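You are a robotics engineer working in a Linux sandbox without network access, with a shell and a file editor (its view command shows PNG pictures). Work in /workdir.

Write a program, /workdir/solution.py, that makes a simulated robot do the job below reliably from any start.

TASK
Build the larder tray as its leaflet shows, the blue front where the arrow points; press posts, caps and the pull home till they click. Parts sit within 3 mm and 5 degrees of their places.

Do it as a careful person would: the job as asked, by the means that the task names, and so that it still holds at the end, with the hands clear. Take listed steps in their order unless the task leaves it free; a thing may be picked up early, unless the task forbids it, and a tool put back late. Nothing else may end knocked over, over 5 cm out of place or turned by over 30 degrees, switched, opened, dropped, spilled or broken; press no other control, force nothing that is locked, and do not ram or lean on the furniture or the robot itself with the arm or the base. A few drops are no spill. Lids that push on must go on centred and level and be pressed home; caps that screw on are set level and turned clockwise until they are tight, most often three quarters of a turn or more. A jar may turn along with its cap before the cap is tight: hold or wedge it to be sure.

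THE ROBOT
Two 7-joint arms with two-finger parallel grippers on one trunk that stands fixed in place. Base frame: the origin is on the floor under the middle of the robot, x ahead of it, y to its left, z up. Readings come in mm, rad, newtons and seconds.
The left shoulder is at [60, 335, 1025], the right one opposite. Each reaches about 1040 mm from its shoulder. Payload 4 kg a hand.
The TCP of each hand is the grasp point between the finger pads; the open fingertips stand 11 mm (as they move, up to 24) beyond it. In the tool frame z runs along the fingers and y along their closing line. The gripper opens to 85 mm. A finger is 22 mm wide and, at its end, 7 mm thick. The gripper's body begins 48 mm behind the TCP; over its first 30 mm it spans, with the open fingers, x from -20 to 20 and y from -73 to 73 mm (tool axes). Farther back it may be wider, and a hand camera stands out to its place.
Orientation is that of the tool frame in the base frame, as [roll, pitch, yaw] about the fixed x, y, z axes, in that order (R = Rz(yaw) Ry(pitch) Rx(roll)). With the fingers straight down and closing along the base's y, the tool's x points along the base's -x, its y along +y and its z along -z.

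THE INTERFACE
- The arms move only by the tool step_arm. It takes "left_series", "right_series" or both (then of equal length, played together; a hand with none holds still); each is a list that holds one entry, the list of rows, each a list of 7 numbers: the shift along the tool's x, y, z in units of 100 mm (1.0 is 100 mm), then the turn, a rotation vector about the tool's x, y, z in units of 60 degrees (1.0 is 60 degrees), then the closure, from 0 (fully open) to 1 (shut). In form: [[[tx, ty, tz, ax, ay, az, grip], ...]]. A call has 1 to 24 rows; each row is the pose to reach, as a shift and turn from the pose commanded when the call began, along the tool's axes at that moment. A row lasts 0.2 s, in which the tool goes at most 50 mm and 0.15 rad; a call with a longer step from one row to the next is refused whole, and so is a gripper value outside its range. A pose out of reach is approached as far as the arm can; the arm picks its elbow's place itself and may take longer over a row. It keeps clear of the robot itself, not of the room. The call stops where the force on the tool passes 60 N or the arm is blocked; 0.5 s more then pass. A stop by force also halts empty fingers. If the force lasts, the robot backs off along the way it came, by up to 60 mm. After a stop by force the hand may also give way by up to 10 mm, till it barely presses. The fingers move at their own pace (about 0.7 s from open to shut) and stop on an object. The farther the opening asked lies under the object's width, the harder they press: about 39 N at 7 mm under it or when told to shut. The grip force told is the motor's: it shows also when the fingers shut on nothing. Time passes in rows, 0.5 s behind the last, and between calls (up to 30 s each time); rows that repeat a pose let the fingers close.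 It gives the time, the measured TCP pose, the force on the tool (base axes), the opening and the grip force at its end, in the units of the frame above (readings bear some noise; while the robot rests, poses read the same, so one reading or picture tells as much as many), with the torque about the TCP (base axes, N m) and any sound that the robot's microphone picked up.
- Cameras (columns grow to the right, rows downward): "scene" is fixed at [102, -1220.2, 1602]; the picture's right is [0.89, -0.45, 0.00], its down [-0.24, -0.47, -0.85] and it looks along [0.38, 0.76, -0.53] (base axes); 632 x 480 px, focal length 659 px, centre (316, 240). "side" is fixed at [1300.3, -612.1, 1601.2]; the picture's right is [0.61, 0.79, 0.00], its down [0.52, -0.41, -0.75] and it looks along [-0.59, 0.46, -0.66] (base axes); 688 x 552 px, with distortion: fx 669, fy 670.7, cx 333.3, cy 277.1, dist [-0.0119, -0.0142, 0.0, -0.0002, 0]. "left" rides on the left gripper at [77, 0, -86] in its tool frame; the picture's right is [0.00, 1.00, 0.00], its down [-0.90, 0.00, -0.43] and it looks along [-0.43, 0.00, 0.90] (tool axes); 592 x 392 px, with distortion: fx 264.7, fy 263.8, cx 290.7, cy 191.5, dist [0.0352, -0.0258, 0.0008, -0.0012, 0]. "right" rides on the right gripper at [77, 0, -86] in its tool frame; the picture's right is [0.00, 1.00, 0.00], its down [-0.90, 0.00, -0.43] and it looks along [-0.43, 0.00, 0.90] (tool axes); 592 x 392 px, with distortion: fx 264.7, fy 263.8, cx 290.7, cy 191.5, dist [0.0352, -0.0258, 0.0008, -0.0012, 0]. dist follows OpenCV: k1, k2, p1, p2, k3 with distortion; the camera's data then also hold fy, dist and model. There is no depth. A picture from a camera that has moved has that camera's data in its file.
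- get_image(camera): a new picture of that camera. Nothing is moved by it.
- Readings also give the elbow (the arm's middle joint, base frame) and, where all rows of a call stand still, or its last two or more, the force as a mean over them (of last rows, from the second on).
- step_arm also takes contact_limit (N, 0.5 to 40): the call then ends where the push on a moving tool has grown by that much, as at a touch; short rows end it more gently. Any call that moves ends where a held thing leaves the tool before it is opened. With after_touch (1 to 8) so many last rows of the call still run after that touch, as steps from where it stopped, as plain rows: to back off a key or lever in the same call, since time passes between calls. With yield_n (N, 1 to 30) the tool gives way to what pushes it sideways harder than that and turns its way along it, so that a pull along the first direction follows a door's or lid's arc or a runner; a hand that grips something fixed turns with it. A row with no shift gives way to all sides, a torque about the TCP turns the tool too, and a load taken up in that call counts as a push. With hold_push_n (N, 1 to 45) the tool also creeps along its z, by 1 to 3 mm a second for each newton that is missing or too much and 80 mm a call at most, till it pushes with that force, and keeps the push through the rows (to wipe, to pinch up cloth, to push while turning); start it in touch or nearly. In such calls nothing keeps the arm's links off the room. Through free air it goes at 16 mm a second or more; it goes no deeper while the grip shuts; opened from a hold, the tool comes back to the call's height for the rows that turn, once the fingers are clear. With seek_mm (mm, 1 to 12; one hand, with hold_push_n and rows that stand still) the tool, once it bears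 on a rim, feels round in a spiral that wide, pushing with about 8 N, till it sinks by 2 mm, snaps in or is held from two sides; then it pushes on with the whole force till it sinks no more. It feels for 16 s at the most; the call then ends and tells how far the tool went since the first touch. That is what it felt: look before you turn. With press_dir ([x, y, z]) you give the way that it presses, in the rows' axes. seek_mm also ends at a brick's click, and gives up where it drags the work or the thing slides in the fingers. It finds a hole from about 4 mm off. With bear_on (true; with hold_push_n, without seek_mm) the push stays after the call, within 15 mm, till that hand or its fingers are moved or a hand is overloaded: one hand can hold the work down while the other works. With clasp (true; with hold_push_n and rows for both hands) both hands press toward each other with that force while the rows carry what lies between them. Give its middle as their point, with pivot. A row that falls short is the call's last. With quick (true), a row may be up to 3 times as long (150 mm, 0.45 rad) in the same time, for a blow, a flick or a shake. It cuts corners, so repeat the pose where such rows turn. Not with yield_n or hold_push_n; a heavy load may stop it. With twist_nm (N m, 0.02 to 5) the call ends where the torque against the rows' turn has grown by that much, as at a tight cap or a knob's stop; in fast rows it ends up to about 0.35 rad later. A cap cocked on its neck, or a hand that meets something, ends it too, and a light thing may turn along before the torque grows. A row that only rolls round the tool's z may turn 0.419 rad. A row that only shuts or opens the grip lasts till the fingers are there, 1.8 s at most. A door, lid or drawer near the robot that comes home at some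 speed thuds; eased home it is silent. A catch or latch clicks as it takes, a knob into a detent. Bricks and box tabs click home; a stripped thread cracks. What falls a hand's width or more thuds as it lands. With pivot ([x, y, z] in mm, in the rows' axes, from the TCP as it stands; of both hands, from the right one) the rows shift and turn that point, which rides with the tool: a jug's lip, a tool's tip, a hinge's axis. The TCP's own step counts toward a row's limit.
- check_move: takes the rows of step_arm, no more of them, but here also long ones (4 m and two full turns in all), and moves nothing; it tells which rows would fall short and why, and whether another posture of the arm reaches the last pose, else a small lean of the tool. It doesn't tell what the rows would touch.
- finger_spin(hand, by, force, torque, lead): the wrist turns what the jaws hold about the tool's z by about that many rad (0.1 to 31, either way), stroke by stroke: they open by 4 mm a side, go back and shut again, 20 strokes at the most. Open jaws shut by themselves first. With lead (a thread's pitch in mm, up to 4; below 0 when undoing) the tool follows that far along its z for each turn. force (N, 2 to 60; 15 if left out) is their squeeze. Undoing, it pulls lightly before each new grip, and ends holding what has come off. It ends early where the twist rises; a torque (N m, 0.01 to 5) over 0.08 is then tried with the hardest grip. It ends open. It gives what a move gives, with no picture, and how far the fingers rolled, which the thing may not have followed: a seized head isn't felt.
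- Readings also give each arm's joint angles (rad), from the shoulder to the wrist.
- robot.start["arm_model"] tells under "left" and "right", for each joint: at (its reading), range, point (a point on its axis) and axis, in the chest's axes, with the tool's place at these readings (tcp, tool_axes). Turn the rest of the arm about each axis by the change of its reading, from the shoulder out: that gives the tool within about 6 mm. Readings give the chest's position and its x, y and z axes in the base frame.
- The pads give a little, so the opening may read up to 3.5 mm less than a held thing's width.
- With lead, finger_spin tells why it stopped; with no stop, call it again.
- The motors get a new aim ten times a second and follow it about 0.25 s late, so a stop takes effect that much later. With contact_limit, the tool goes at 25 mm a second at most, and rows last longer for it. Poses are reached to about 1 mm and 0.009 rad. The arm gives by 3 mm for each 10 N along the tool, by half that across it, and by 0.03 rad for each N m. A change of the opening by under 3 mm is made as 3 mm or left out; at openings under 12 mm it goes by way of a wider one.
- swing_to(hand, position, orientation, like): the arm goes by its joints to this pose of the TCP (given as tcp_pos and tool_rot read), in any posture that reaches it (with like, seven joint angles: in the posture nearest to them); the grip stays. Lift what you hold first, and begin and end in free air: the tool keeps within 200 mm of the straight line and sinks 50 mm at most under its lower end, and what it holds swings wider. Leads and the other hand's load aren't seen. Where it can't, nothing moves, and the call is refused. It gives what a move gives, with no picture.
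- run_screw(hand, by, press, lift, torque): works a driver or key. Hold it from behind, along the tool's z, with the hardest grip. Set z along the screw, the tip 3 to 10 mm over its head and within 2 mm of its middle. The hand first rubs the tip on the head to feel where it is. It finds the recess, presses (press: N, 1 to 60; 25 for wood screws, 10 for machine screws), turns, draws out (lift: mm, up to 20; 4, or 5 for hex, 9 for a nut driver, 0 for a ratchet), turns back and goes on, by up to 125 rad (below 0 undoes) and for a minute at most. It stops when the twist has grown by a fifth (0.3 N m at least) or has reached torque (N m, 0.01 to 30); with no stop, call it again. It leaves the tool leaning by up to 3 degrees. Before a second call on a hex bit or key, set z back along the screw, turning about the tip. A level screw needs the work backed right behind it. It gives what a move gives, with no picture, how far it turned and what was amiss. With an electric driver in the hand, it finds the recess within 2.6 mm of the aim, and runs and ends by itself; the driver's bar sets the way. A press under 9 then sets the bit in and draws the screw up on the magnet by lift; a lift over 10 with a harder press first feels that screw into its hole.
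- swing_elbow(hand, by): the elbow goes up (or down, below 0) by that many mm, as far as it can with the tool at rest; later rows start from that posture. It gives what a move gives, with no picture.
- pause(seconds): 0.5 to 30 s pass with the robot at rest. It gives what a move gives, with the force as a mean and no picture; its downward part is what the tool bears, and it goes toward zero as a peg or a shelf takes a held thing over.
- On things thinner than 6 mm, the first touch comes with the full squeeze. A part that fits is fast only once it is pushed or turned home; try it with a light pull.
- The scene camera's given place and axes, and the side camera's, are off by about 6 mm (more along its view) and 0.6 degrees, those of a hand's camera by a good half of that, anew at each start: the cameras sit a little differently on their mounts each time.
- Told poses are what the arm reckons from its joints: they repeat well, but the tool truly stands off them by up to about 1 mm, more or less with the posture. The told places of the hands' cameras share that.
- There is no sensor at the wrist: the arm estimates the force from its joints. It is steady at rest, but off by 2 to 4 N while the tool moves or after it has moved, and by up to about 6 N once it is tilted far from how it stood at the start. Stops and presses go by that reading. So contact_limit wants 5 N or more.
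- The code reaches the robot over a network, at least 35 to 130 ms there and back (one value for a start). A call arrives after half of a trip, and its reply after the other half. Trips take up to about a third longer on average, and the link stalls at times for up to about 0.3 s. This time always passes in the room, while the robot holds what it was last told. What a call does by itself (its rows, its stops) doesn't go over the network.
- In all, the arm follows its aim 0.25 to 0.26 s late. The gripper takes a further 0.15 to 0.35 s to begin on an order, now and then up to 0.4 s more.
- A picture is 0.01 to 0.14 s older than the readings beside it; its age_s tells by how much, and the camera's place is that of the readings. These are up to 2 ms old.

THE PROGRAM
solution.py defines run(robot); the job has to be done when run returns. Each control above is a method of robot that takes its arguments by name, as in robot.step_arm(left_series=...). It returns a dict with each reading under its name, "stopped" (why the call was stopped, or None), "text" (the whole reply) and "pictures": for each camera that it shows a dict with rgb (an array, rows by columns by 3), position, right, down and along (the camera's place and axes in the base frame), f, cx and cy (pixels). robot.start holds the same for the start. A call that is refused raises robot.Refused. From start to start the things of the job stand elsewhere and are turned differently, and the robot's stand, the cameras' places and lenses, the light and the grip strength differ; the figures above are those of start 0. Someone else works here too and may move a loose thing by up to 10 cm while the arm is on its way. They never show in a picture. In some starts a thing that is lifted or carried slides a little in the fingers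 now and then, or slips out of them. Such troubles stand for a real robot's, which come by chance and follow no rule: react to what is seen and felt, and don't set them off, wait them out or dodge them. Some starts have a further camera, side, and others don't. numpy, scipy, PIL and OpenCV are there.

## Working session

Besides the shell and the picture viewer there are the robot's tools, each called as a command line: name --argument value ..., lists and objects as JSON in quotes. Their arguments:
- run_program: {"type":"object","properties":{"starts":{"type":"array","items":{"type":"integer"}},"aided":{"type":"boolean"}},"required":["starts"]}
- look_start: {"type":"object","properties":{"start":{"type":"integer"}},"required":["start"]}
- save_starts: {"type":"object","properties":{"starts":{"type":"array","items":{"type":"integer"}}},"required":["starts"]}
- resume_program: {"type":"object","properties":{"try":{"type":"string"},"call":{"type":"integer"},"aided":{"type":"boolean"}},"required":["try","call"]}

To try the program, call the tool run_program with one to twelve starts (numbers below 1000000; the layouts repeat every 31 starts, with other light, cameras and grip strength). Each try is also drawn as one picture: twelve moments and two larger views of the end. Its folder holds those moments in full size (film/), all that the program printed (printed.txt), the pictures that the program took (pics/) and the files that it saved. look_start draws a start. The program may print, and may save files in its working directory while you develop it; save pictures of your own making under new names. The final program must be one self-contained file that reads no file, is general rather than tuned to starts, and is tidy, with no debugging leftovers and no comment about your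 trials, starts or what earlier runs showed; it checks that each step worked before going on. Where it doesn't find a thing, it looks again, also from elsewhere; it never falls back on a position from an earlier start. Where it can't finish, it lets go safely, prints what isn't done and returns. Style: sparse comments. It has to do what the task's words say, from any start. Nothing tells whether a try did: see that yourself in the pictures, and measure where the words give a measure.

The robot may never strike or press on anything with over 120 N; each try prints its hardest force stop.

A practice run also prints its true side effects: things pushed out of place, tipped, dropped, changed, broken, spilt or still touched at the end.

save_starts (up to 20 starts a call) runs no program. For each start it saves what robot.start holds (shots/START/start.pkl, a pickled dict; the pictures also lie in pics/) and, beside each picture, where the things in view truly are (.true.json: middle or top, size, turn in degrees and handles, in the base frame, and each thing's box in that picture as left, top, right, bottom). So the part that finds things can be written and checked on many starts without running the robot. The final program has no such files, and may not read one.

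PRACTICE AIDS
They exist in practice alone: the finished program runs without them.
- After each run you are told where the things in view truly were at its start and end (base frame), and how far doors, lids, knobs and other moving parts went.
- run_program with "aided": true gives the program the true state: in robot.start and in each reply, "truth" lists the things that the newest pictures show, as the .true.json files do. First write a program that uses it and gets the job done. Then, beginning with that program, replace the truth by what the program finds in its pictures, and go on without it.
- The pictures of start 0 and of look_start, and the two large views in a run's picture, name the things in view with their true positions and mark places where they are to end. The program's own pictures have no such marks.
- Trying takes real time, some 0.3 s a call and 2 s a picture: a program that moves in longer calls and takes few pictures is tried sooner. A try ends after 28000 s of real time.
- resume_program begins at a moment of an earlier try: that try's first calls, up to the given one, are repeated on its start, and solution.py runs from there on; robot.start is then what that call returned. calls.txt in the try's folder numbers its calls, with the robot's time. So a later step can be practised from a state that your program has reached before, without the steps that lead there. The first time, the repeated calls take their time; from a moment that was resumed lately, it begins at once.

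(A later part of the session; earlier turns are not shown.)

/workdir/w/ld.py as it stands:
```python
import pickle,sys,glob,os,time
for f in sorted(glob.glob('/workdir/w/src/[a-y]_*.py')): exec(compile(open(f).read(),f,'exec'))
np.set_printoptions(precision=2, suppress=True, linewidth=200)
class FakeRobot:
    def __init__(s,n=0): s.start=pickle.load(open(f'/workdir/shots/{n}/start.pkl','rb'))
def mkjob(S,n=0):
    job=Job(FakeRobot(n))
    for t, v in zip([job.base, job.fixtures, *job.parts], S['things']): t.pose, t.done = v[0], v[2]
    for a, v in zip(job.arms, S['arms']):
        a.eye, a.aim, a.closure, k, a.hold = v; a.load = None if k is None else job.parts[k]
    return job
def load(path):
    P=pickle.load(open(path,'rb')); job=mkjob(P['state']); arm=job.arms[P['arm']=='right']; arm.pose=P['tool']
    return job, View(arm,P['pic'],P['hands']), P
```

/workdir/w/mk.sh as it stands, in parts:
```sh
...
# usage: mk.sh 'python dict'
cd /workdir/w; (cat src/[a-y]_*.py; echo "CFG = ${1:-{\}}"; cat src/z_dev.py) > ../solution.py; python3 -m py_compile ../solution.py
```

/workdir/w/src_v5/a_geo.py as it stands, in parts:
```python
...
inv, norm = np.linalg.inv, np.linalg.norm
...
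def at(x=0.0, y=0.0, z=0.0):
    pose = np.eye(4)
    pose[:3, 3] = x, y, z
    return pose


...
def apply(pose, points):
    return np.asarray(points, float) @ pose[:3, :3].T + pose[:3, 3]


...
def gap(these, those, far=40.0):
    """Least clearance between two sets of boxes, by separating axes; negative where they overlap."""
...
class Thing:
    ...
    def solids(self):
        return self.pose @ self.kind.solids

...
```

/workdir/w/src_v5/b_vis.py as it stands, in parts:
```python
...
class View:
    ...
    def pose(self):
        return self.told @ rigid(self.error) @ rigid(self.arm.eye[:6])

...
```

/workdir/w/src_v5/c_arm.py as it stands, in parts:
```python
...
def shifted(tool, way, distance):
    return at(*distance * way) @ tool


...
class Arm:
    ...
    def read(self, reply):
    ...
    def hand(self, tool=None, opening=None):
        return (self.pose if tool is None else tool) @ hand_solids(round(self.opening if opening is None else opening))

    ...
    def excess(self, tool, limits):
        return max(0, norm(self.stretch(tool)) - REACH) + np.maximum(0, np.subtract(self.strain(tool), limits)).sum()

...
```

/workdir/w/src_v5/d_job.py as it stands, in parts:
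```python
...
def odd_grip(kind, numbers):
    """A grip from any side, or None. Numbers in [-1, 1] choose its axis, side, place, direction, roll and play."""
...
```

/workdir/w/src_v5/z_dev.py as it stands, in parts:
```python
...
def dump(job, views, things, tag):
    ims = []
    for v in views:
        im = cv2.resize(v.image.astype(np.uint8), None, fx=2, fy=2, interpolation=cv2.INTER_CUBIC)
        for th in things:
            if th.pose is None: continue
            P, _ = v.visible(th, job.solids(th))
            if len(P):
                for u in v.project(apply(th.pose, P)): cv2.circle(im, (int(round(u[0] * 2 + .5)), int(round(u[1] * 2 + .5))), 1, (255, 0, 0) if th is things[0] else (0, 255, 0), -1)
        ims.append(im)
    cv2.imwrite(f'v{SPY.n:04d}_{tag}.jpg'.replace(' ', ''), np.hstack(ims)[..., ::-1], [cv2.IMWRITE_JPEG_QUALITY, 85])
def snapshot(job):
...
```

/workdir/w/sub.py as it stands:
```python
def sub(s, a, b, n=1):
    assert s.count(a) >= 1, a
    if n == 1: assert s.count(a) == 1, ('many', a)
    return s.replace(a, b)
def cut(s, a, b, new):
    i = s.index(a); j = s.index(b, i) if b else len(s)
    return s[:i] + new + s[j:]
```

run_program --starts '[1]' --aided true

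```text
start 1: the program ran to its end; ended at 1146 s after 671 calls; force stops 0; side effects: none; picture: runs/032_start1/film.png
truly, at the start (base frame, mm): side pane middle [695.0, 340.0, 785.0], turned 0.0 degrees; gallery rail middle [695.0, 185.0, 770.0], turned 0.0 degrees; side pane middle [695.0, 290.0, 785.0], turned 0.0 degrees; gallery rail middle [695.0, 137.0, 770.0], turned 0.0 degrees; front panel middle [763.0, -498.0, 803.0], turned -90.0 degrees; back panel middle [763.0, -446.0, 803.0], turned -90.0 degrees; long divider middle [695.0, 238.0, 781.0], turned 0.0 degrees; cross divider middle [763.0, -394.0, 781.0], turned -90.0 degrees; cross divider middle [763.0, -342.0, 781.0], turned -90.0 degrees; corner post middle [625.0, -321.0, 811.0], turned -90.0 degrees; post cap middle [539.0, -255.0, 758.0], turned -136.0 degrees; corner post middle [625.0, -377.0, 811.0], turned -90.0 degrees; post cap middle [538.0, -421.0, 758.0], turned -143.0 degrees; corner post middle [625.0, -433.0, 811.0], turned -90.0 degrees; post cap middle [618.0, -536.0, 753.0], turned 7.0 degrees; corner post middle [625.0, -489.0, 811.0], turned -90.0 degrees
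truly, at the end (base frame, mm): side pane middle [624.0, -80.0, 797.0], turned -90.0 degrees; gallery rail middle [695.0, 185.0, 770.0], turned 0.0 degrees; side pane middle [805.0, -79.0, 797.0], turned 90.0 degrees; gallery rail middle [695.0, 138.0, 770.0], turned -1.0 degrees; front panel middle [716.0, -103.0, 816.0], turned 90.0 degrees; back panel middle [714.0, -230.0, 815.0], turned -91.0 degrees; long divider middle [715.0, -80.0, 788.0], turned -90.0 degrees; cross divider middle [715.0, -30.0, 788.0], turned -90.0 degrees; cross divider middle [715.0, -130.0, 788.0], turned -90.0 degrees; corner post middle [805.0, 70.0, 814.0], turned 0.0 degrees; post cap middle [539.0, -255.0, 758.0], turned -136.0 degrees; corner post middle [804.0, -230.0, 814.0], turned 1.0 degrees; post cap middle [538.0, -421.0, 758.0], turned -143.0 degrees; corner post middle [625.0, 70.0, 814.0], turned -90.0 degrees; post cap middle [618.0, -536.0, 752.0], turned 5.0 degrees; corner post middle [624.0, -230.0, 814.0], turned -90.0 degrees
   [370] heard: thud
Setback: side pane 1 dropped on purpose at 8/18
  settle[391] side pane 1 True shares [0.93 0.93 0.93 0.93] odds 0.92 at [ 32. 232.  36.] up [-0.    0.08  1.  ] gap -1.7 moved 1 true[-0.29 -0.22  2.  ] yaw 28.0 tilt 4
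Setback: side pane 2 dropped on purpose at 11/16
  settle[464] side pane 2 True shares [0.94 0.95 0.94 0.94] odds 0.93 at [-169.   66.  -13.] up [-0.  1.  0.] gap -0.0 moved 1 true[ 0.75 -0.31  0.37] yaw -80.0 tilt 90
  rescue side pane 2: left cost 28/22 w 58/69 roll 5 dir [ 0.08  0.01 -1.  ] patch [-2.  0.  0.] strain [-47.  47.  44.] (30s)
  handed[490] to right w 6 cost 12 goal True
   [527] heard: thud
Setback: back panel dropped on purpose at 6/11
  settle[550] back panel True shares [0.89 0.89 0.89 0.89] odds 0.66 at [  20. -213.   22.] up [ 0.   -0.71  0.71] gap -0.4 moved 1 true[ 0.12 -0.29  1.18] yaw -90.0 tilt 45
Setback: back panel does not sit right
  settle[603] back panel True shares [0.91 0.91 0.91 0.91] odds 0.39 at [   1. -149.   47.] up [ 0.   -0.01  1.  ] gap -1.0 moved 3 true[-1.25 -0.63  0.11] yaw -91.0 tilt 0
Setback: front panel dropped on purpose at 11/19
  settle[635] front panel True shares [0.86 0.87 0.87 0.87] odds 0.82 at [  2. -23.  47.] up [-0.    1.    0.01] gap -1.3 moved 2 true[0.34 0.48 1.8 ] yaw 90.0 tilt 90
  rescue front panel: none
Setback: front panel cannot be gripped
  settle[653] front panel True shares [0.84 0.85 0.85 0.85] odds 0.82 at [  2. -23.  47.] up [ 0.   -1.    0.01] gap -1.0 moved 2 true[0.24 0.15 1.59] yaw 90.0 tilt 90
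  rescue front panel: none
Setback: front panel cannot be gripped
  settle[671] front panel True shares [0.83 0.83 0.83 0.83] odds 0.87 at [  2. -23.  47.] up [ 0.   -1.    0.01] gap -1.0 moved 2 true[0.12 0.08 1.57] yaw 90.0 tilt 90
  rescue front panel: none
Setback: front panel cannot be gripped
halted
end 671 1483
```

```bash
cd /workdir/w; sed -n '/== back panel/,$p' ../runs/032_start1/log.txt | cut -c1-200 | head -40; cut -c1-1000 t33.out | tail -n 1; ls ../runs/032_start1/v0[56]*
```

```text
== back panel call 513 t=821.2 real=1027 robot=829
  plan back panel: right cost 0/0 w 6/15 roll 0 dir [ 0.34  0.   -0.94] patch [ 0.  0. 35.] strain [-42.  42.   9.] (0s)
  fit[519] t=832 back panel q=0.81/0.81 moved[-0.63 -0.24 -0.1   0.   -0.    0.08]  true[0.14 0.27 0.65] yaw -90.0 tilt 0
   [527] heard: thud
  setback at call 527
back panel dropped on purpose at 6/11 place < bring < mount < mount < persist < build < build
== setback call 527 t=842.8 real=1048 robot=850
  guess[538] [  20. -213.   23.] [7078.  568. 9622.]
  guess[550] [  20. -213.   23.] [32549.  1408. 46925.]
  settle[550] back panel True shares [0.89 0.89 0.89 0.89] odds 0.66 at [  20. -213.   22.] up [ 0.   -0.71  0.71] gap -0.4 moved 1 true[ 0.12 -0.29  1.18] yaw -90.0 tilt 45
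== back panel call 550 t=878.7 real=1106 robot=875
  plan back panel: right cost 10/8 w 6/15 roll 0 dir [ 0.26 -0.68 -0.68] patch [22.  0. 35.] strain [-39.  75.  12.] (1s)
  fit[554] t=908 back panel q=0.81/0.80 moved[-0.27 -1.5  -1.38  0.12  0.09 -0.13]  true[0.31 1.81 1.02] yaw -90.0 tilt 45
  fit[566] t=926 back panel q=0.89/0.89 moved[ 0.92 -1.53  0.39 -0.4  -0.45  0.44] seat[  0.37  -2.29 111.1   -0.31  -0.12   0.11] true[-0.73  1.11  0.45] yaw -90.0 tilt 0
  fit[571] t=932 back panel q=0.89/0.89 moved[ 0.03 -0.23  0.03 -0.03  0.01 -0.  ] seat[-0.11  0.78 90.39  0.27  0.11  0.13] true[-0.38  0.71  1.16] yaw -90.0 tilt 1
  fit[575] t=936 back panel q=0.87/0.90 moved[ 0.32  0.28 -0.2   0.24 -0.34  0.35] seat[ 0.46 -0.29 74.68  0.28 -0.28  0.46] true[-0.67  0.9   1.88] yaw -90.0 tilt 0
  fit[580] t=944 back panel q=0.73/0.87 moved[ 1.38  4.04 -0.46  2.6  -0.59  0.07] seat[ 1.32  4.01 -0.46  2.6  -0.59  0.06] true[-1.34 -1.53  1.06] yaw -91.0 tilt 0
  setback at call 580
back panel does not sit right check < mount < mount < persist < build < build < run
== setback call 580 t=943.8 real=1181 robot=944
  guess[592] [   6. -149.   48.] [2799.  517. 9245.]
  guess[603] [   4. -149.   47.] [12759.  1332. 31640.]
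  settle[603] back panel True shares [0.91 0.91 0.91 0.91] odds 0.39 at [   1. -149.   47.] up [ 0.   -0.01  1.  ] gap -1.0 moved 3 true[-1.25 -0.63  0.11] yaw -91.0 tilt 0
== back panel call 603 t=974.5 real=1233 robot=966
== front panel call 603 t=974.5 real=1233 robot=966
  plan front panel: right cost 0/0 w 6/15 roll 0 dir [ 0.34  0.   -0.94] patch [ 0.  0. 35.] strain [-44.  45.  13.] (0s)
  fit[607] t=1001 front panel q=0.79/0.75 moved[-0.59  0.11 -0.2   0.   -0.   -0.33]  true[ 0.03 -0.08  0.76] yaw -90.0 tilt 0
  setback at call 615
front panel dropped on purpose at 11/19 place < bring < mount < mount < persist < build < build
== setback call 615 t=1012.9 real=1261 robot=993
  guess[626] [  2. -23.  49.] [ 8975.   753. 15510.]
  guess[635] [  2. -24.  48.] [44748.  1861. 54939.]
  settle[635] front panel True shares [0.86 0.87 0.87 0.87] odds 0.82 at [  2. -23.  47.] up [-0.    1.    0.01] gap -1.3 moved 2 true[0.34 0.48 1.8 ] yaw 90.0 tilt 90
== front panel call 635 t=1039.4 real=1312 robot=1011
  plan front panel: none
  rescue front panel: none
  setback at call 635
front panel cannot be gripped pick < mount < mount < persist < build < build < run
== setback call 635 t=1039.4 real=1325 robot=1011
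  guess[644] [  1. -23.  48.] [10563.   796. 14374.]
pull 601 1:r56/c5/r0 2:r56/c5/r0 3:r56/c18/r-0>l30/c12/r0>r56/c22/r0 4:r56/c22/r-0>l12/c20/r-0>r56/c8/r0 5: FAIL(pull cannot be gripped) 6:l30/c7/r0 FAIL(ll cannot change hands) 7: FAIL(pull cannot be gripped) 8: FAIL(pull cannot be gripped) 9: FAIL(pull cannot be gripped) 10:l56/c20/r0 11:l56/c4/r0 13:r56/c8/r0 15:r56/c13/r0 16:r56/c13/r0 17: FAIL(pull cannot be gripped) 18: FAIL(pull cannot be gripped) 19: FAIL(pull cannot be gripped) 20:r30/c8/r-0 FAIL(ll cannot change hands) 21: FAIL(pull cannot be gripped) 22:l30/c52/r-10>r30/c19/r-0>l56/c12/r0 23:l56/c4/r0 25:r56/c23/r-0>l30/c14/r0>r56/c14/r0 26: FAIL(pull cannot be gripped) 27:r56/c34/r10 FAIL(ll cannot change hands) 28:r56/c38/r0>l56/c17/r0 29: FAIL(pull cannot be gripped) 30:r30/c7/r0 FAIL(ll cannot change hands) 31: FAIL(pull cannot be gripped) 32: FAIL(pull cannot be gripped) 33: FAIL(pull cannot be gripped) 34:l56/c28/r0>r12/c26/r-0>l56/c5/r0 35:l56/c28/r-0>r12/c26/r-0>l56/c5/r0
../runs/032_start1/v0504_sidepane2.jpg
../runs/032_start1/v0508_sidepane2.jpg
../runs/032_start1/v0513_sidepane2.jpg
../runs/032_start1/v0519_backpanel.jpg
../runs/032_start1/v0550_settle.jpg
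../runs/032_start1/v0554_backpanel.jpg
../runs/032_start1/v0566_backpanel.jpg
../runs/032_start1/v0571_backpanel.jpg
../runs/032_start1/v0575_backpanel.jpg
../runs/032_start1/v0580_backpanel.jpg
../runs/032_start1/v0603_settle.jpg
../runs/032_start1/v0607_frontpanel.jpg
../runs/032_start1/v0635_settle.jpg
../runs/032_start1/v0653_settle.jpg
../runs/032_start1/v0671_settle.jpg
```

View /workdir/runs/032_start1/v0635_settle.jpg

```text
read_image /workdir/runs/032_start1/v0635_settle.jpg failed: ret.returncode=1, ret.stderr=b'convert: the picture is 7104x784 pixels; each side may be at most 4096\n'
```

```bash
cd /workdir/w; python3 - <<'EOF'
from sub import *
p='src/z_dev.py'; s=open(p).read()
s=sub(s,"np.hstack(ims)[..., ::-1], [cv2","(np.hstack(ims) if len(ims) < 3 else cv2.resize(np.vstack([np.hstack((ims + [ims[0] * 0] * 2)[i:i + 3]) for i in range(0, len(ims), 3)]), None, fx=.6, fy=.6, interpolation=cv2.INTER_AREA))[..., ::-1], [cv2")
open(p,'w').write(s)
import cv2,numpy as np
im=cv2.imread('../runs/032_start1/v0635_settle.jpg'); w=im.shape[1]//2
cv2.imwrite('o.jpg',cv2.resize(np.vstack([im[:,:w],im[:,w:]]),None,fx=.55,fy=.55,interpolation=cv2.INTER_AREA))
EOF
```

```text
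(no output)
```

View /workdir/w/o.jpg

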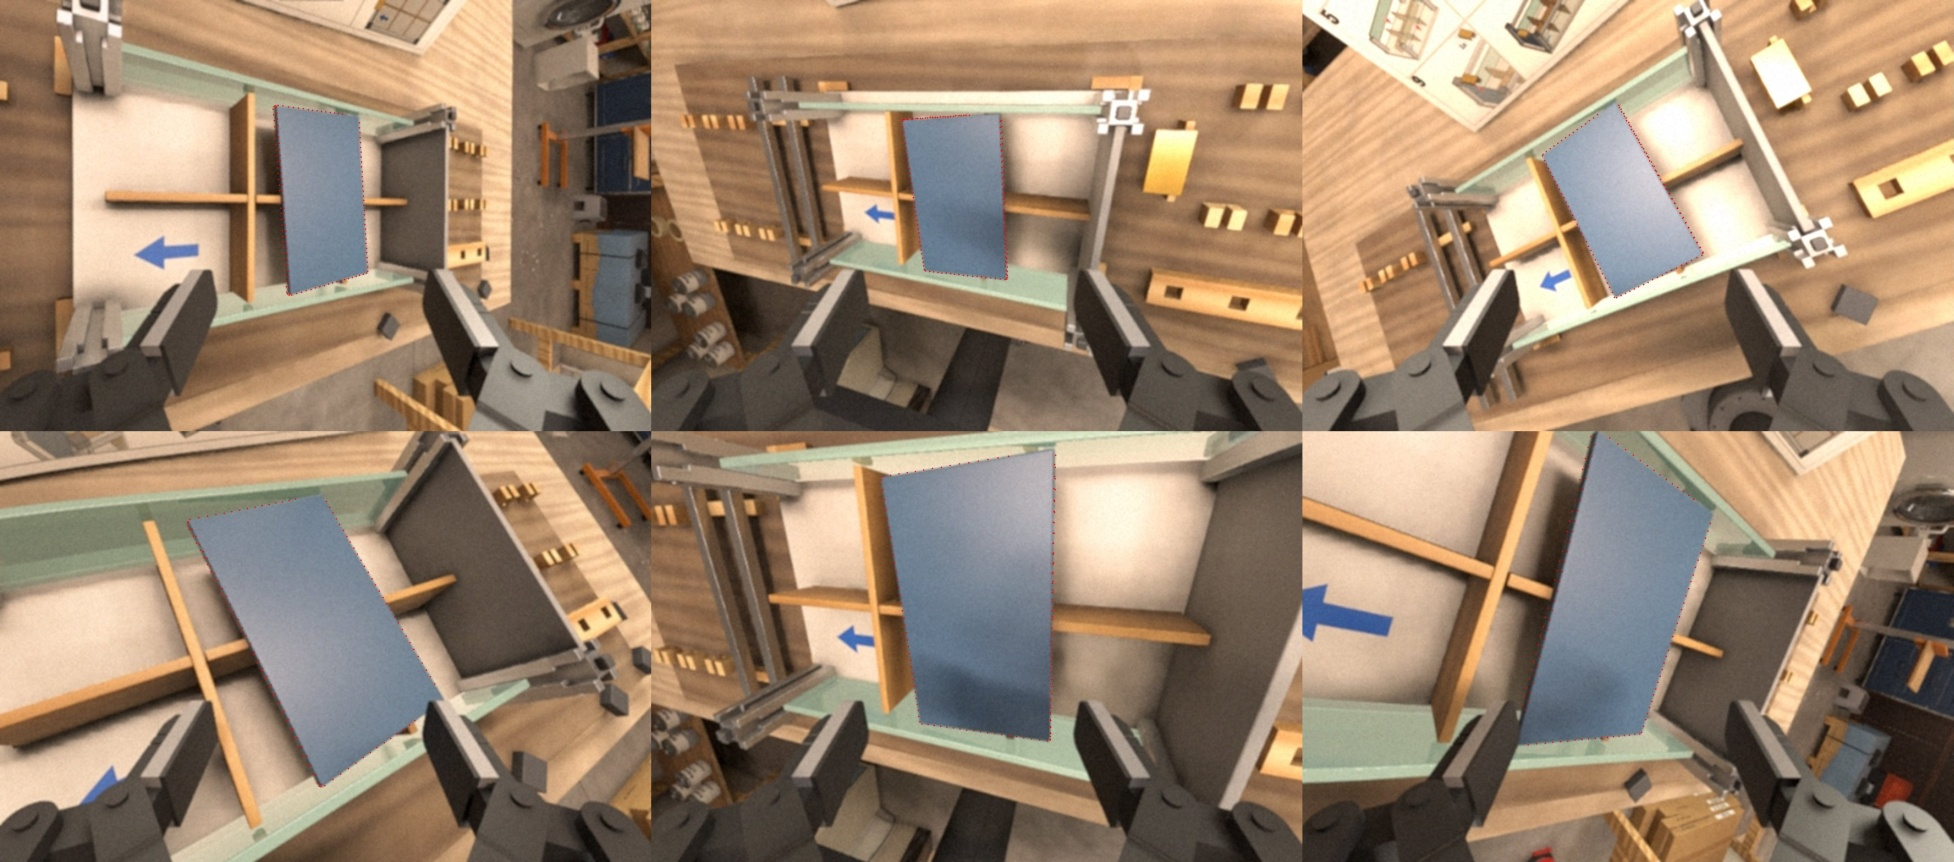

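View /workdir/runs/032_start1/v0580_backpanel.jpg

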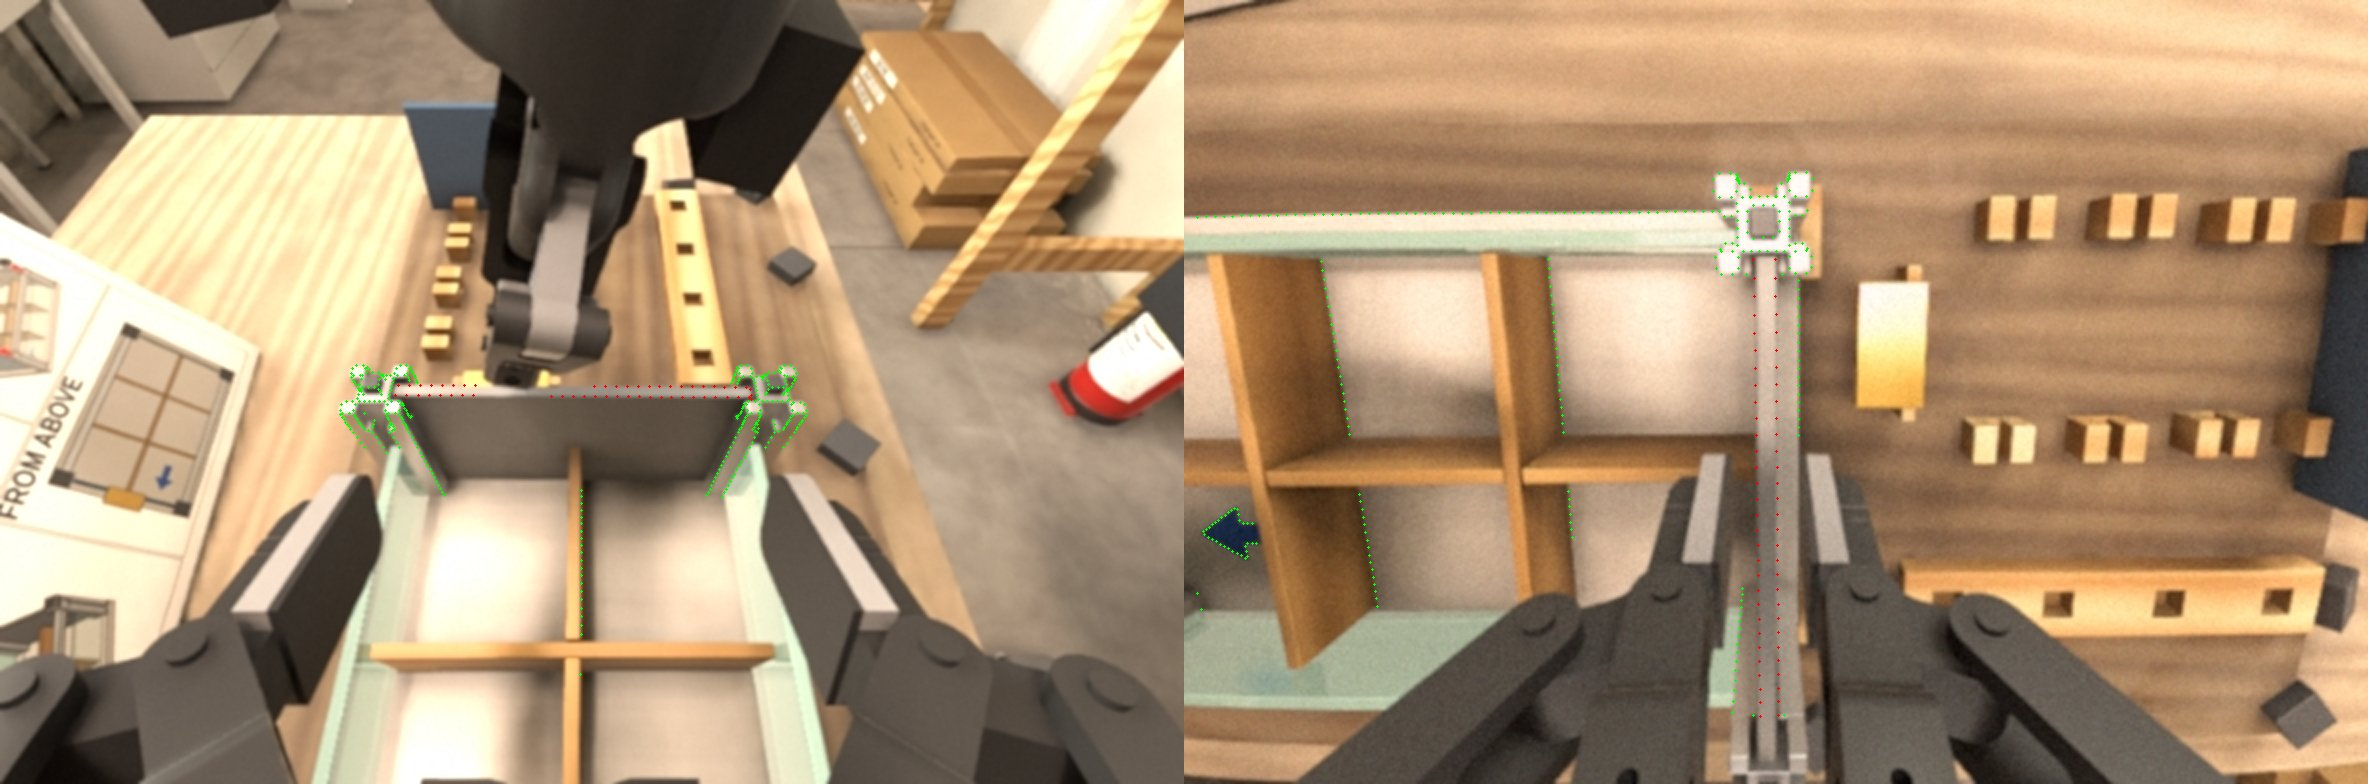

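```bash
cd /workdir/w; cat > t42.py <<'EOF'
exec(open('/workdir/w/ld.py').read())
job=mkjob(pickle.load(open('/workdir/runs/032_start1/s0635.pkl','rb'))); part=job.parts[10]
for a in job.arms: a.aim=a.pose=a.park
B=inv(job.base.pose); print((B@part.pose).round(2)); world=job.solids(part); k=part.kind
rng=np.random.default_rng(0); out=[]
N=rng.uniform(-1,1,(60000,8)); N[:,4]=np.sign(N[:,4])*rng.uniform(.55,1,len(N)); N[:,6]=np.sign(N[:,6])*rng.uniform(.75,1,len(N))
t=time.time()
for n in N:
    g=odd_grip(k,n)
    if not g: continue
    tool=part.pose@g.approach
    if tool[Z,Z]>-.15: continue
    way=-tool[:3,Z]
    r1=gap(job.arms[0].hand(tool,g.opening),world,6)
    r2=gap(np.concatenate([job.arms[0].hand(shifted(tool,way,mm),g.opening) for mm in (15,35,60)]),world,6)
    ex=[a.excess(tool,(75,112,140))+a.excess(tool@at(z=-60),(75,112,140)) for a in job.arms]
    out.append((min(r1,r2),r1,r2,g.cost,g.roll,g.opening,*apply(B,tool[:3,3]),*tool[:3,Z],*ex))
out=np.array(out); print(len(out),time.time()-t); print(out[np.argsort(-out[:,0])][:15].round(1))
EOF
OMP_NUM_THREADS=1 python3 t42.py
```

```text
[[ -1.    -0.    -0.08   5.42]
 [ -0.08  -0.01   1.   -69.92]
 [ -0.     1.     0.01  46.45]
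 [  0.     0.     0.     1.  ]]
3426 15.413914918899536
[[  0.    0.    6.   83.4  63.7  30.  -90.5  -0.8  66.6   0.4   0.   -0.9   0.    0. ]
 [ -0.5  -0.5   6.   72.2 -61.1  31.  -90.7   4.1  65.6   0.5  -0.   -0.9   0.    0. ]
 [ -0.7  -0.7   4.5  69.3  47.3  29.  -47.7 -83.7  59.4  -0.6   0.3  -0.7 694.8 302.8]
 [ -1.4  -1.4   6.  101.7 -59.1  27.  -93.4   2.4  66.4   0.5   0.1  -0.9   0.    0. ]
 [ -1.5  -1.5   6.   99.8  53.6  31.  -94.8  12.4  64.6   0.6   0.1  -0.8   0.    0. ]
 [ -1.5  -1.5   6.   83.2  57.1  31.  -92.9  -0.3  65.5   0.5   0.1  -0.8   0.    0. ]
 [ -1.9  -1.9   4.9  86.  -64.2  27.  -56.5  27.1  67.3   0.   -0.4  -0.9   5.4  85.7]
 [ -1.9  -1.9   6.  101.7 -57.6  27.  -92.9  13.5  65.5   0.5  -0.   -0.8   0.    0. ]
 [ -1.9  -1.9   6.   90.4 -57.5  31.  -92.5  12.7  65.4   0.5  -0.1  -0.8   0.    0. ]
 [ -2.2  -2.2  -1.1  90.9 -61.9  28.  -76.7  25.8  66.5   0.   -0.5  -0.9   4.8  70.8]
 [ -2.8  -2.8  -1.6  99.4 -59.9  27.  -77.8  26.9  66.2  -0.   -0.5  -0.9   9.   82.8]
 [ -2.8  -2.8   4.9  74.   58.8  30.  -91.7   3.9  65.4   0.5   0.1  -0.9   0.    0. ]
 [ -3.   -3.    3.6  91.1  62.   28.  -63.7  27.4  67.   -0.   -0.5  -0.9   0.   37.1]
 [ -3.4  -3.4   4.9  85.9  56.7  26.  -93.1  -3.9  65.5   0.5   0.1  -0.8   0.    0. ]
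 [ -3.4  -3.4   2.7  78.9  59.4  25.  -55.3  28.9  66.3   0.   -0.5  -0.9   0.   32.3]]
```

```bash
cd /workdir/w; cat >> t42.py <<'EOF'
out=[]
for sgn,side,x,z,p,roll,op in itertools.product((1,-1),(1,-1),(-.55,-.4,.4,.55),(.78,.82,.85,.88),(-20,0,20),np.r_[-1:-.7:.04,1:.7:-.04],(1,0)):
    n=np.array([0,side,x,0,sgn*z,(p+(180 if sgn>0 else 0))/200,roll,op])
    g=odd_grip(k,n)
    if not g: continue
    tool=part.pose@g.approach
    if tool[Z,Z]>-.15: continue
    way=-tool[:3,Z]
    r1=gap(job.arms[0].hand(tool,g.opening),world,6)
    r2=gap(np.concatenate([job.arms[0].hand(shifted(tool,way,mm),g.opening) for mm in (15,35,60)]),world,6)
    ex=[a.excess(tool,(75,112,140))+a.excess(tool@at(z=-60),(75,112,140)) for a in job.arms]
    out.append((min(r1,r2),r1,r2,g.cost,g.roll,g.opening,*apply(B,tool[:3,3]),*tool[:3,Z],*ex))
out=np.array(out); print(len(out)); print(out[np.argsort(-out[:,0]+.02*out[:,-2:].min(1))][:15].round(1))
EOF
sed -i 's/(60000,8)/(10,8)/; s/^out=np.array(out); print(len(out),time.*//' t42.py; OMP_NUM_THREADS=1 python3 t42.py
```

```text
[[ -1.    -0.    -0.08   5.42]
 [ -0.08  -0.01   1.   -69.92]
 [ -0.     1.     0.01  46.45]
 [  0.     0.     0.     1.  ]]
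2496
[[ -4.3  -4.3   1.5  63.4 -59.9  28.  -48.6  27.4  65.5   0.   -0.5  -0.9   0.  115.3]
 [ -4.3  -4.3   1.5  63.4  59.9  28.  -48.6  27.4  65.5   0.   -0.5  -0.9   0.   38.6]
 [ -4.6  -4.6   3.5  66.  -65.   33.  -48.4  25.7  66.4   0.   -0.4  -0.9   0.   85.6]
 [ -4.6  -4.6   3.5  66.   65.   33.  -48.4  25.7  66.4   0.   -0.4  -0.9   0.   17.3]
 [ -4.7  -4.7   1.9  69.1 -59.9  28.  -48.7  28.5  66.    0.   -0.5  -0.9   0.  116.7]
 [ -4.7  -4.7   1.9  69.1  59.9  28.  -48.7  28.5  66.    0.   -0.5  -0.9   0.   40. ]
 [ -4.9  -4.9   1.5  61.  -59.9  28.  -36.2  28.4  65.6   0.   -0.5  -0.9   0.  136.1]
 [ -4.9  -4.9   1.5  61.   59.9  28.  -36.2  28.4  65.6   0.   -0.5  -0.9   0.   59.5]
 [ -5.   -5.    4.   71.6 -65.   33.  -48.5  26.8  66.9   0.   -0.4  -0.9   0.   86.3]
 [ -5.   -5.    4.   71.6  65.   33.  -48.5  26.8  66.9   0.   -0.4  -0.9   0.   18. ]
 [ -5.1  -5.1   2.9  64.3 -65.   33.  -52.6  24.9  65.8   0.2  -0.4  -0.9   0.   65.2]
 [ -5.1  -5.1   2.9  64.3  65.   33.  -52.6  24.9  65.8   0.2  -0.4  -0.9   0.    0. ]
 [ -5.2  -5.2   1.5  69.8 -59.9  28.  -53.3  27.6  65.5   0.2  -0.4  -0.9   0.   61.6]
 [ -5.2  -5.2   1.5  69.8  59.9  28.  -53.3  27.6  65.5   0.2  -0.4  -0.9   0.    0. ]
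 [ -5.2  -5.2   3.5  63.6 -65.   33.  -36.   26.7  66.4   0.   -0.4  -0.9   0.  107. ]]
```

```bash
cd /workdir/w; cat t22.py | head -40; ls *.pkl; grep -l "pickle.dump" t*.py; cat t21.py | head -70
```

```text
exec(open("/workdir/w/drop.py").read().rsplit("\nif __name__",1)[0])
D={**pickle.load(open('/workdir/w/dropsA.pkl','rb')),**pickle.load(open('/workdir/w/dropsB.pkl','rb'))}
def draw(job,part,pose,size=(300,200)):
    im=np.full((size[1],size[0],3),255,np.uint8); c=apply(pose,(part.kind.low+part.kind.high)/2)
    R=(turn(X,-50)@turn(Z,75))[:3,:3]
    pr=lambda P:(((P-c)@R.T)[...,:2]*[0.75,-0.75]+np.array(size)/2)
    S=inv(job.base.pose)@job.solids(part)[1:]
    for b in S:
        if abs(b[:3,:3]).max()>300 and abs(b[1,:3]).max()!=447: continue
        for e in pr(apply(b,CUBE_EDGES)): cv2.line(im,tuple(e[0].astype(int)),tuple(e[1].astype(int)),(150,150,150),1)
    for b in pose@part.kind.solids:
        for e in pr(apply(b,CUBE_EDGES)): cv2.line(im,tuple(e[0].astype(int)),tuple(e[1].astype(int)),(0,0,220),1)
    return im
if __name__=='__main__':
  for k in sorted(D):
    job=scene(-30,k); part=job.parts[k]; kind=part.kind; s=[]
    for yc,a,b in D[k]:
        c=apply(b,(kind.low+kind.high)/2)
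        if part.home is not None and max(apart(part.home,b))<9: s.append('H'); continue
        ax=Y if kind.thick==6 else Z if kind in(POST,CAP,PULL) else X
        s.append(f'{c[0]:.0f},{c[1]:.0f},{c[2]:.0f}/{math.degrees(math.acos(min(1,abs(b[2,ax])))):.0f}')
    if k in(0,4,6,7,9,10,11,13,15,17): print(part.name,' '.join(s[:24]))
cal_006_start0_l.pkl
cal_006_start0_r.pkl
cal_009_start0_l.pkl
cal_009_start0_r.pkl
capposes.pkl
cols.pkl
dropsA.pkl
dropsB.pkl
pane.pkl
t10.py
t32.py
t40.py
exec(open('/workdir/w/ld.py').read())
job,v,P=load('/workdir/runs/027_start1007/p0281.pkl') if os.path.exists('/workdir/runs/027_start1007/p0281.pkl') else load(sorted(glob.glob('/workdir/runs/027_start1007/p028*.pkl'))[0])
part=job.parts[5]
for a in job.arms: a.pose=a.aim
job.arms[0].elbow=job.arms[0].elbow_for(job.arms[0].aim)
pl=job.plan(part,job.seats(part)); arm=pl.arm
arm.aim=arm.pose=at(z=28)@part.pose@pl.approach; arm.load=part; arm.hold=inv(pl.grip); arm.opening=6
goal=at(z=64)@job.base.pose@pl.goal@pl.grip
for p in job.route(arm,goal): print(p[:3,3], round(gap(p@arm.hold@part.kind.solids, job.solids(part)),1))
```

```bash
cd /workdir/w; cat drop.py; python3 t22.py | cut -c1-600
```

```text
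exec(open('/workdir/w/ld.py').read())
from scipy import ndimage
RES=2.0; LO=np.array([-300,-640,-50.]); HI=np.array([260,640,170.])
def scene(yc,k):
    job=Job(FakeRobot(0)); job.base.pose=at(715,yc,768)
    for p in job.parts[:k]: p.done=True
    job.lay_out()
    spots=[(-150,-300),(-165,-220),(-150,-100),(-160,-400)]
    for p,s in zip([p for p in job.parts if p.kind is CAP],spots):
        if not p.done: p.pose=job.base.pose@at(*s,BOARD_TOP)
    for a in job.arms: a.aim=a.pose=a.park; a.elbow=a.elbow_for(a.park); a.opening=85
    return job
def sdf_of(job,part):
    S=inv(job.base.pose)@job.solids(part)[1:]
    shape=((HI-LO)/RES).astype(int)+1; D=np.full(shape,10,np.float32)
    for i,b in enumerate(S):
        c=b[:3,3].copy(); h=abs(b[:3,:3]).sum(1)
        if h[1]>800: c[0]=137.5; h[0]=362.5; h[1]=598
        a=np.clip(((c-h-10-LO)/RES).astype(int),0,shape); e=np.clip(((c+h+10-LO)/RES).astype(int)+2,0,shape)
        q=[(abs(LO[j]+RES*np.arange(a[j],e[j])-c[j])-h[j]).astype(np.float32) for j in range(3)]
        qx,qy,qz=q[0][:,None,None],q[1][None,:,None],q[2][None,None,:]
        d=np.sqrt(np.maximum(qx,0)**2+np.maximum(qy,0)**2+np.maximum(qz,0)**2)+np.minimum(np.maximum(np.maximum(qx,qy),qz),0)
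        sl=tuple(slice(x,y) for x,y in zip(a,e)); D[sl]=np.minimum(D[sl],d)
    return D
def spheres(kind):
    out=[]; r=2.5 if kind is not PULL else 1.2
    for b in kind.solids:
        c=b[:3,3]; h=np.maximum(abs(b[:3,:3]).sum(1)-r,0)
        ax=[np.linspace(-x,x,1 if x<1 else max(2,int(2*x/7)+2)) for x in h]
        g=np.stack(np.meshgrid(*ax,indexing='ij'),-1).reshape(-1,3)
        out.append(g+c)
    return np.concatenate(out),r
def simulate(D,kind,poses,vels,T=1.3,dt=4e-4,mu=0.6):
    P,r=spheres(kind); com=P.mean(0); P=P-com
    I=(np.eye(3)*((P**2).sum(1).mean()+r*r)-P.T@P/len(P)); Ii=inv(I)
    R=poses[:,:3,:3].copy(); x=poses[:,:3,3]+R@com; v=vels.copy(); n=len(x)
    w=np.random.default_rng(1).normal(size=(n,3))*0.7; top=np.array(D.shape)-2
    for s in range(int(T/dt)):
        if s%8==0:
            W=np.einsum('nij,pj->npi',R,P)+x[:,None]
            g=np.clip(np.rint((W-LO)/RES).astype(int),0,top); bi,pi=np.nonzero(D[g[...,0],g[...,1],g[...,2]]<r+6)
        rr=np.einsum('kij,kj->ki',R[bi],P[pi]); u=np.clip((rr+x[bi]-LO)/RES,0,top); g=u.astype(int); f=u-g
        C=np.stack([D[g[:,0]+a,g[:,1]+b,g[:,2]+c] for a in(0,1) for b in(0,1) for c in(0,1)],1).reshape(-1,2,2,2)
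        wx,wy,wz=[np.stack([1-f[:,j],f[:,j]],1) for j in range(3)]
        Cz=(C*wz[:,None,None]).sum(3); Cyz=(Cz*wy[:,None]).sum(2); d=r-(Cyz*wx).sum(1); m=d>0
        F=np.zeros((n,3)); Tq=np.zeros((n,3))
        if m.any():
            N=np.stack([Cyz[m,1]-Cyz[m,0],((Cz[m,:,1]-Cz[m,:,0])*wx[m]).sum(1),(((C[m,:,:,1]-C[m,:,:,0])*wy[m,None]).sum(2)*wx[m]).sum(1)],1)
            N/=norm(N,axis=1,keepdims=True)+1e-9; b=bi[m]; q=rr[m]; cnt=np.bincount(b,minlength=n)[b]
            vp=v[b]+np.cross(w[b],q); vn=(vp*N).sum(1); vt=vp-vn[:,None]*N
            fn=np.maximum(1.2e5*d[m]-450*vn,0)/cnt; sp=norm(vt,axis=1)+1e-9
            ft=np.minimum(mu*fn,600*sp/cnt); Fp=fn[:,None]*N-vt*(ft/sp)[:,None]; Tp=np.cross(q,Fp)
            for j in range(3): F[:,j]=np.bincount(b,Fp[:,j],n); Tq[:,j]=np.bincount(b,Tp[:,j],n)
        v+=dt*(F+[0,0,-9810]); wl=np.einsum('nji,nj->ni',R,w)
        w+=dt*np.einsum('nij,nj->ni',R,(np.einsum('nji,nj->ni',R,Tq)-np.cross(wl,wl@I))@Ii)
        gone=x[:,2]<-45; v[gone]=0; w[gone]=0
        x+=dt*v; R=Rotation.from_rotvec(w*dt).as_matrix()@R
    out=np.tile(np.eye(4),(n,1,1)); out[:,:3,:3]=R; out[:,:3,3]=x-R@com
    return out
def carry(job,part):
    pl=job.plan(part,job.seats(part)); arm=pl.arm
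    t0=part.pose@pl.approach; arm.aim=arm.pose=at(z=28)@t0; arm.load=part; arm.hold=inv(pl.grip); arm.opening=part.kind.thick
    goal=over_seat(arm,part.kind,job.base.pose@pl.goal,arm.hold,part.kind.gates[0]+HOVER)
    path=steps(t0,arm.aim,7,9)+job.route(arm,goal); arm.load=None
    return [inv(job.base.pose)@p@inv(pl.grip) for p in [t0]+path]
if __name__=='__main__':
    rng=np.random.default_rng(0); out={}
    for k in [int(a) for a in sys.argv[2:]]:
        poses=[];vels=[];meta=[]
        for yc in (-130,-30,70):
            job=scene(yc,k); part=job.parts[k]; path=carry(job,part)
            for t in np.linspace(1.5,len(path)-1.01,12):
                i=int(t); st=between(path[i],path[i+1]); poses.append(path[i]@rigid(st*(t-i))); vels.append((path[i+1][:3,3]-path[i][:3,3])/0.2); meta.append(yc)
        t=time.time(); end=simulate(sdf_of(job,part),part.kind,np.array(poses),np.array(vels))
        out[k]=list(zip(meta,poses,end)); print(k,part.name,round(time.time()-t),flush=True)
        pickle.dump(out,open(sys.argv[1],'wb'))
post 1 -90,-241,53/0 -91,-242,53/1 -90,-241,53/2 -72,-138,13/90 -61,-89,13/90 15,-57,13/90 22,-1,13/90 50,40,13/90 43,98,13/90 81,146,13/90 98,196,19/83 94,215,21/74 -89,-241,53/0 -88,-241,53/0 -73,-167,12/81 -61,-184,41/2 7,-90,13/90 19,-39,13/90 36,13,13/90 47,62,13/90 73,103,13/90 82,150,13/90 186,161,-15/90 160,158,-4/75
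long divider H H H -19,299,3/11 -3,267,10/0 -25,162,7/3 -13,122,7/2 10,88,6/2 -28,5,3/0 -1,4,2/0 -22,2,3/0 22,1,2/0 H H H -22,299,3/11 -17,228,11/1 -25,163,7/3 -10,127,8/2 -16,64,3/0 22,21,2/0 12,-5,2/0 22,-2,2/0 23,-0,2/0
cross divider 2 H H H H 45,-235,9/14 20,-176,9/12 13,-132,57/32 23,-62,47/1 17,9,39/26 1,45,45/89 0,51,25/84 0,52,25/81 H H H H 36,-233,9/13 18,-184,10/12 5,-132,50/33 33,-69,43/30 25,8,37/24 0,45,45/89 -0,51,25/84 -0,50,25/86
side pane 1 H H H H 1,359,4/0 29,250,11/0 44,175,41/34 58,148,54/74 57,86,87/27 58,15,66/16 90,0,29/89 90,0,29/89 H H H -22,341,5/0 -20,315,5/0 10,306,8/3 28,185,14/55 42,139,16/21 44,101,46/30 51,34,48/0 85,-1,62/35 91,0,29/89
back panel H H H H 47,-321,4/0 39,-302,4/0 45,-254,7/9 9,-208,16/32 -4,-182,26/28 31,-68,55/6 0,-149,47/89 -0,-149,47/89 H H H H 38,-388,33/58 27,-301,4/0 35,-254,7/9 27,-209,18/33 -4,-174,29/72 12,-135,66/21 4,-171,111/38 -0,-149,47/89
front panel H H H 50,-468,-9/21 74,-293,4/0 32,-209,18/33 23,-203,19/36 6,-44,53/5 18,24,53/5 -2,106,68/28 17,198,8/6 -0,151,47/89 H H H H 34,-273,4/0 31,-208,16/19 30,-167,38/86 4,-44,53/8 -1,39,60/11 -0,111,66/26 12,135,39/47 -0,151,47/89
rail 1 H H H H 2,223,14/82 -15,229,13/88 31,143,98/68 45,110,83/69 78,62,62/85 167,-11,-14/87 73,10,59/84 90,-0,86/90 H H H H -10,248,8/83 16,186,62/67 52,123,88/69 44,109,83/70 70,70,61/85 79,30,61/84 62,7,57/85 90,-0,86/90
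cap 1 -150,-300,-10/0 -150,-301,-10/0 -151,-301,-10/0 -150,-299,-10/0 -123,-250,-10/0 -89,-202,-10/0 -48,-114,6/0 -25,-18,6/0 28,21,6/0 60,95,6/0 91,156,108/41 89,155,108/40 -150,-300,-10/0 -149,-300,-10/0 -148,-300,-10/0 -154,-290,-10/0 -123,-253,-10/0 -83,-198,-10/0 -44,-106,6/0 -22,-18,6/0 24,27,6/0 60,92,6/0 90,155,108/40 85,151,108/40
cap 3 -150,-100,-10/0 -150,-100,-10/0 -150,-100,-10/0 -150,-100,-10/0 -150,-102,-10/0 -150,-98,-10/0 -134,-40,-10/0 -128,8,-10/0 -142,62,-10/0 -171,72,-10/0 -95,129,100/11 -87,187,-4/42 -150,-100,-10/0 -149,-100,-10/0 -149,-100,-10/0 -150,-100,-10/0 -153,-98,-10/0 -153,-103,-10/0 -131,-33,-10/0 -120,9,-10/0 -145,71,-10/0 -168,109,-10/0 -131,107,-10/0 -84,199,-10/0
pull H 44,-205,2/18 44,-205,2/18 44,-197,-4/43 37,-196,-10/0 33,-91,5/9 25,-50,46/13 67,13,5/9 29,106,15/90 51,116,6/0 8,224,-11/9 -0,159,89/9 H 44,-205,2/18 H 44,-205,2/36 43,-205,2/36 50,-91,5/9 36,-103,6/0 57,3,6/0 13,50,47/16 51,114,6/0 -8,192,-10/0 0,159,87/13
```

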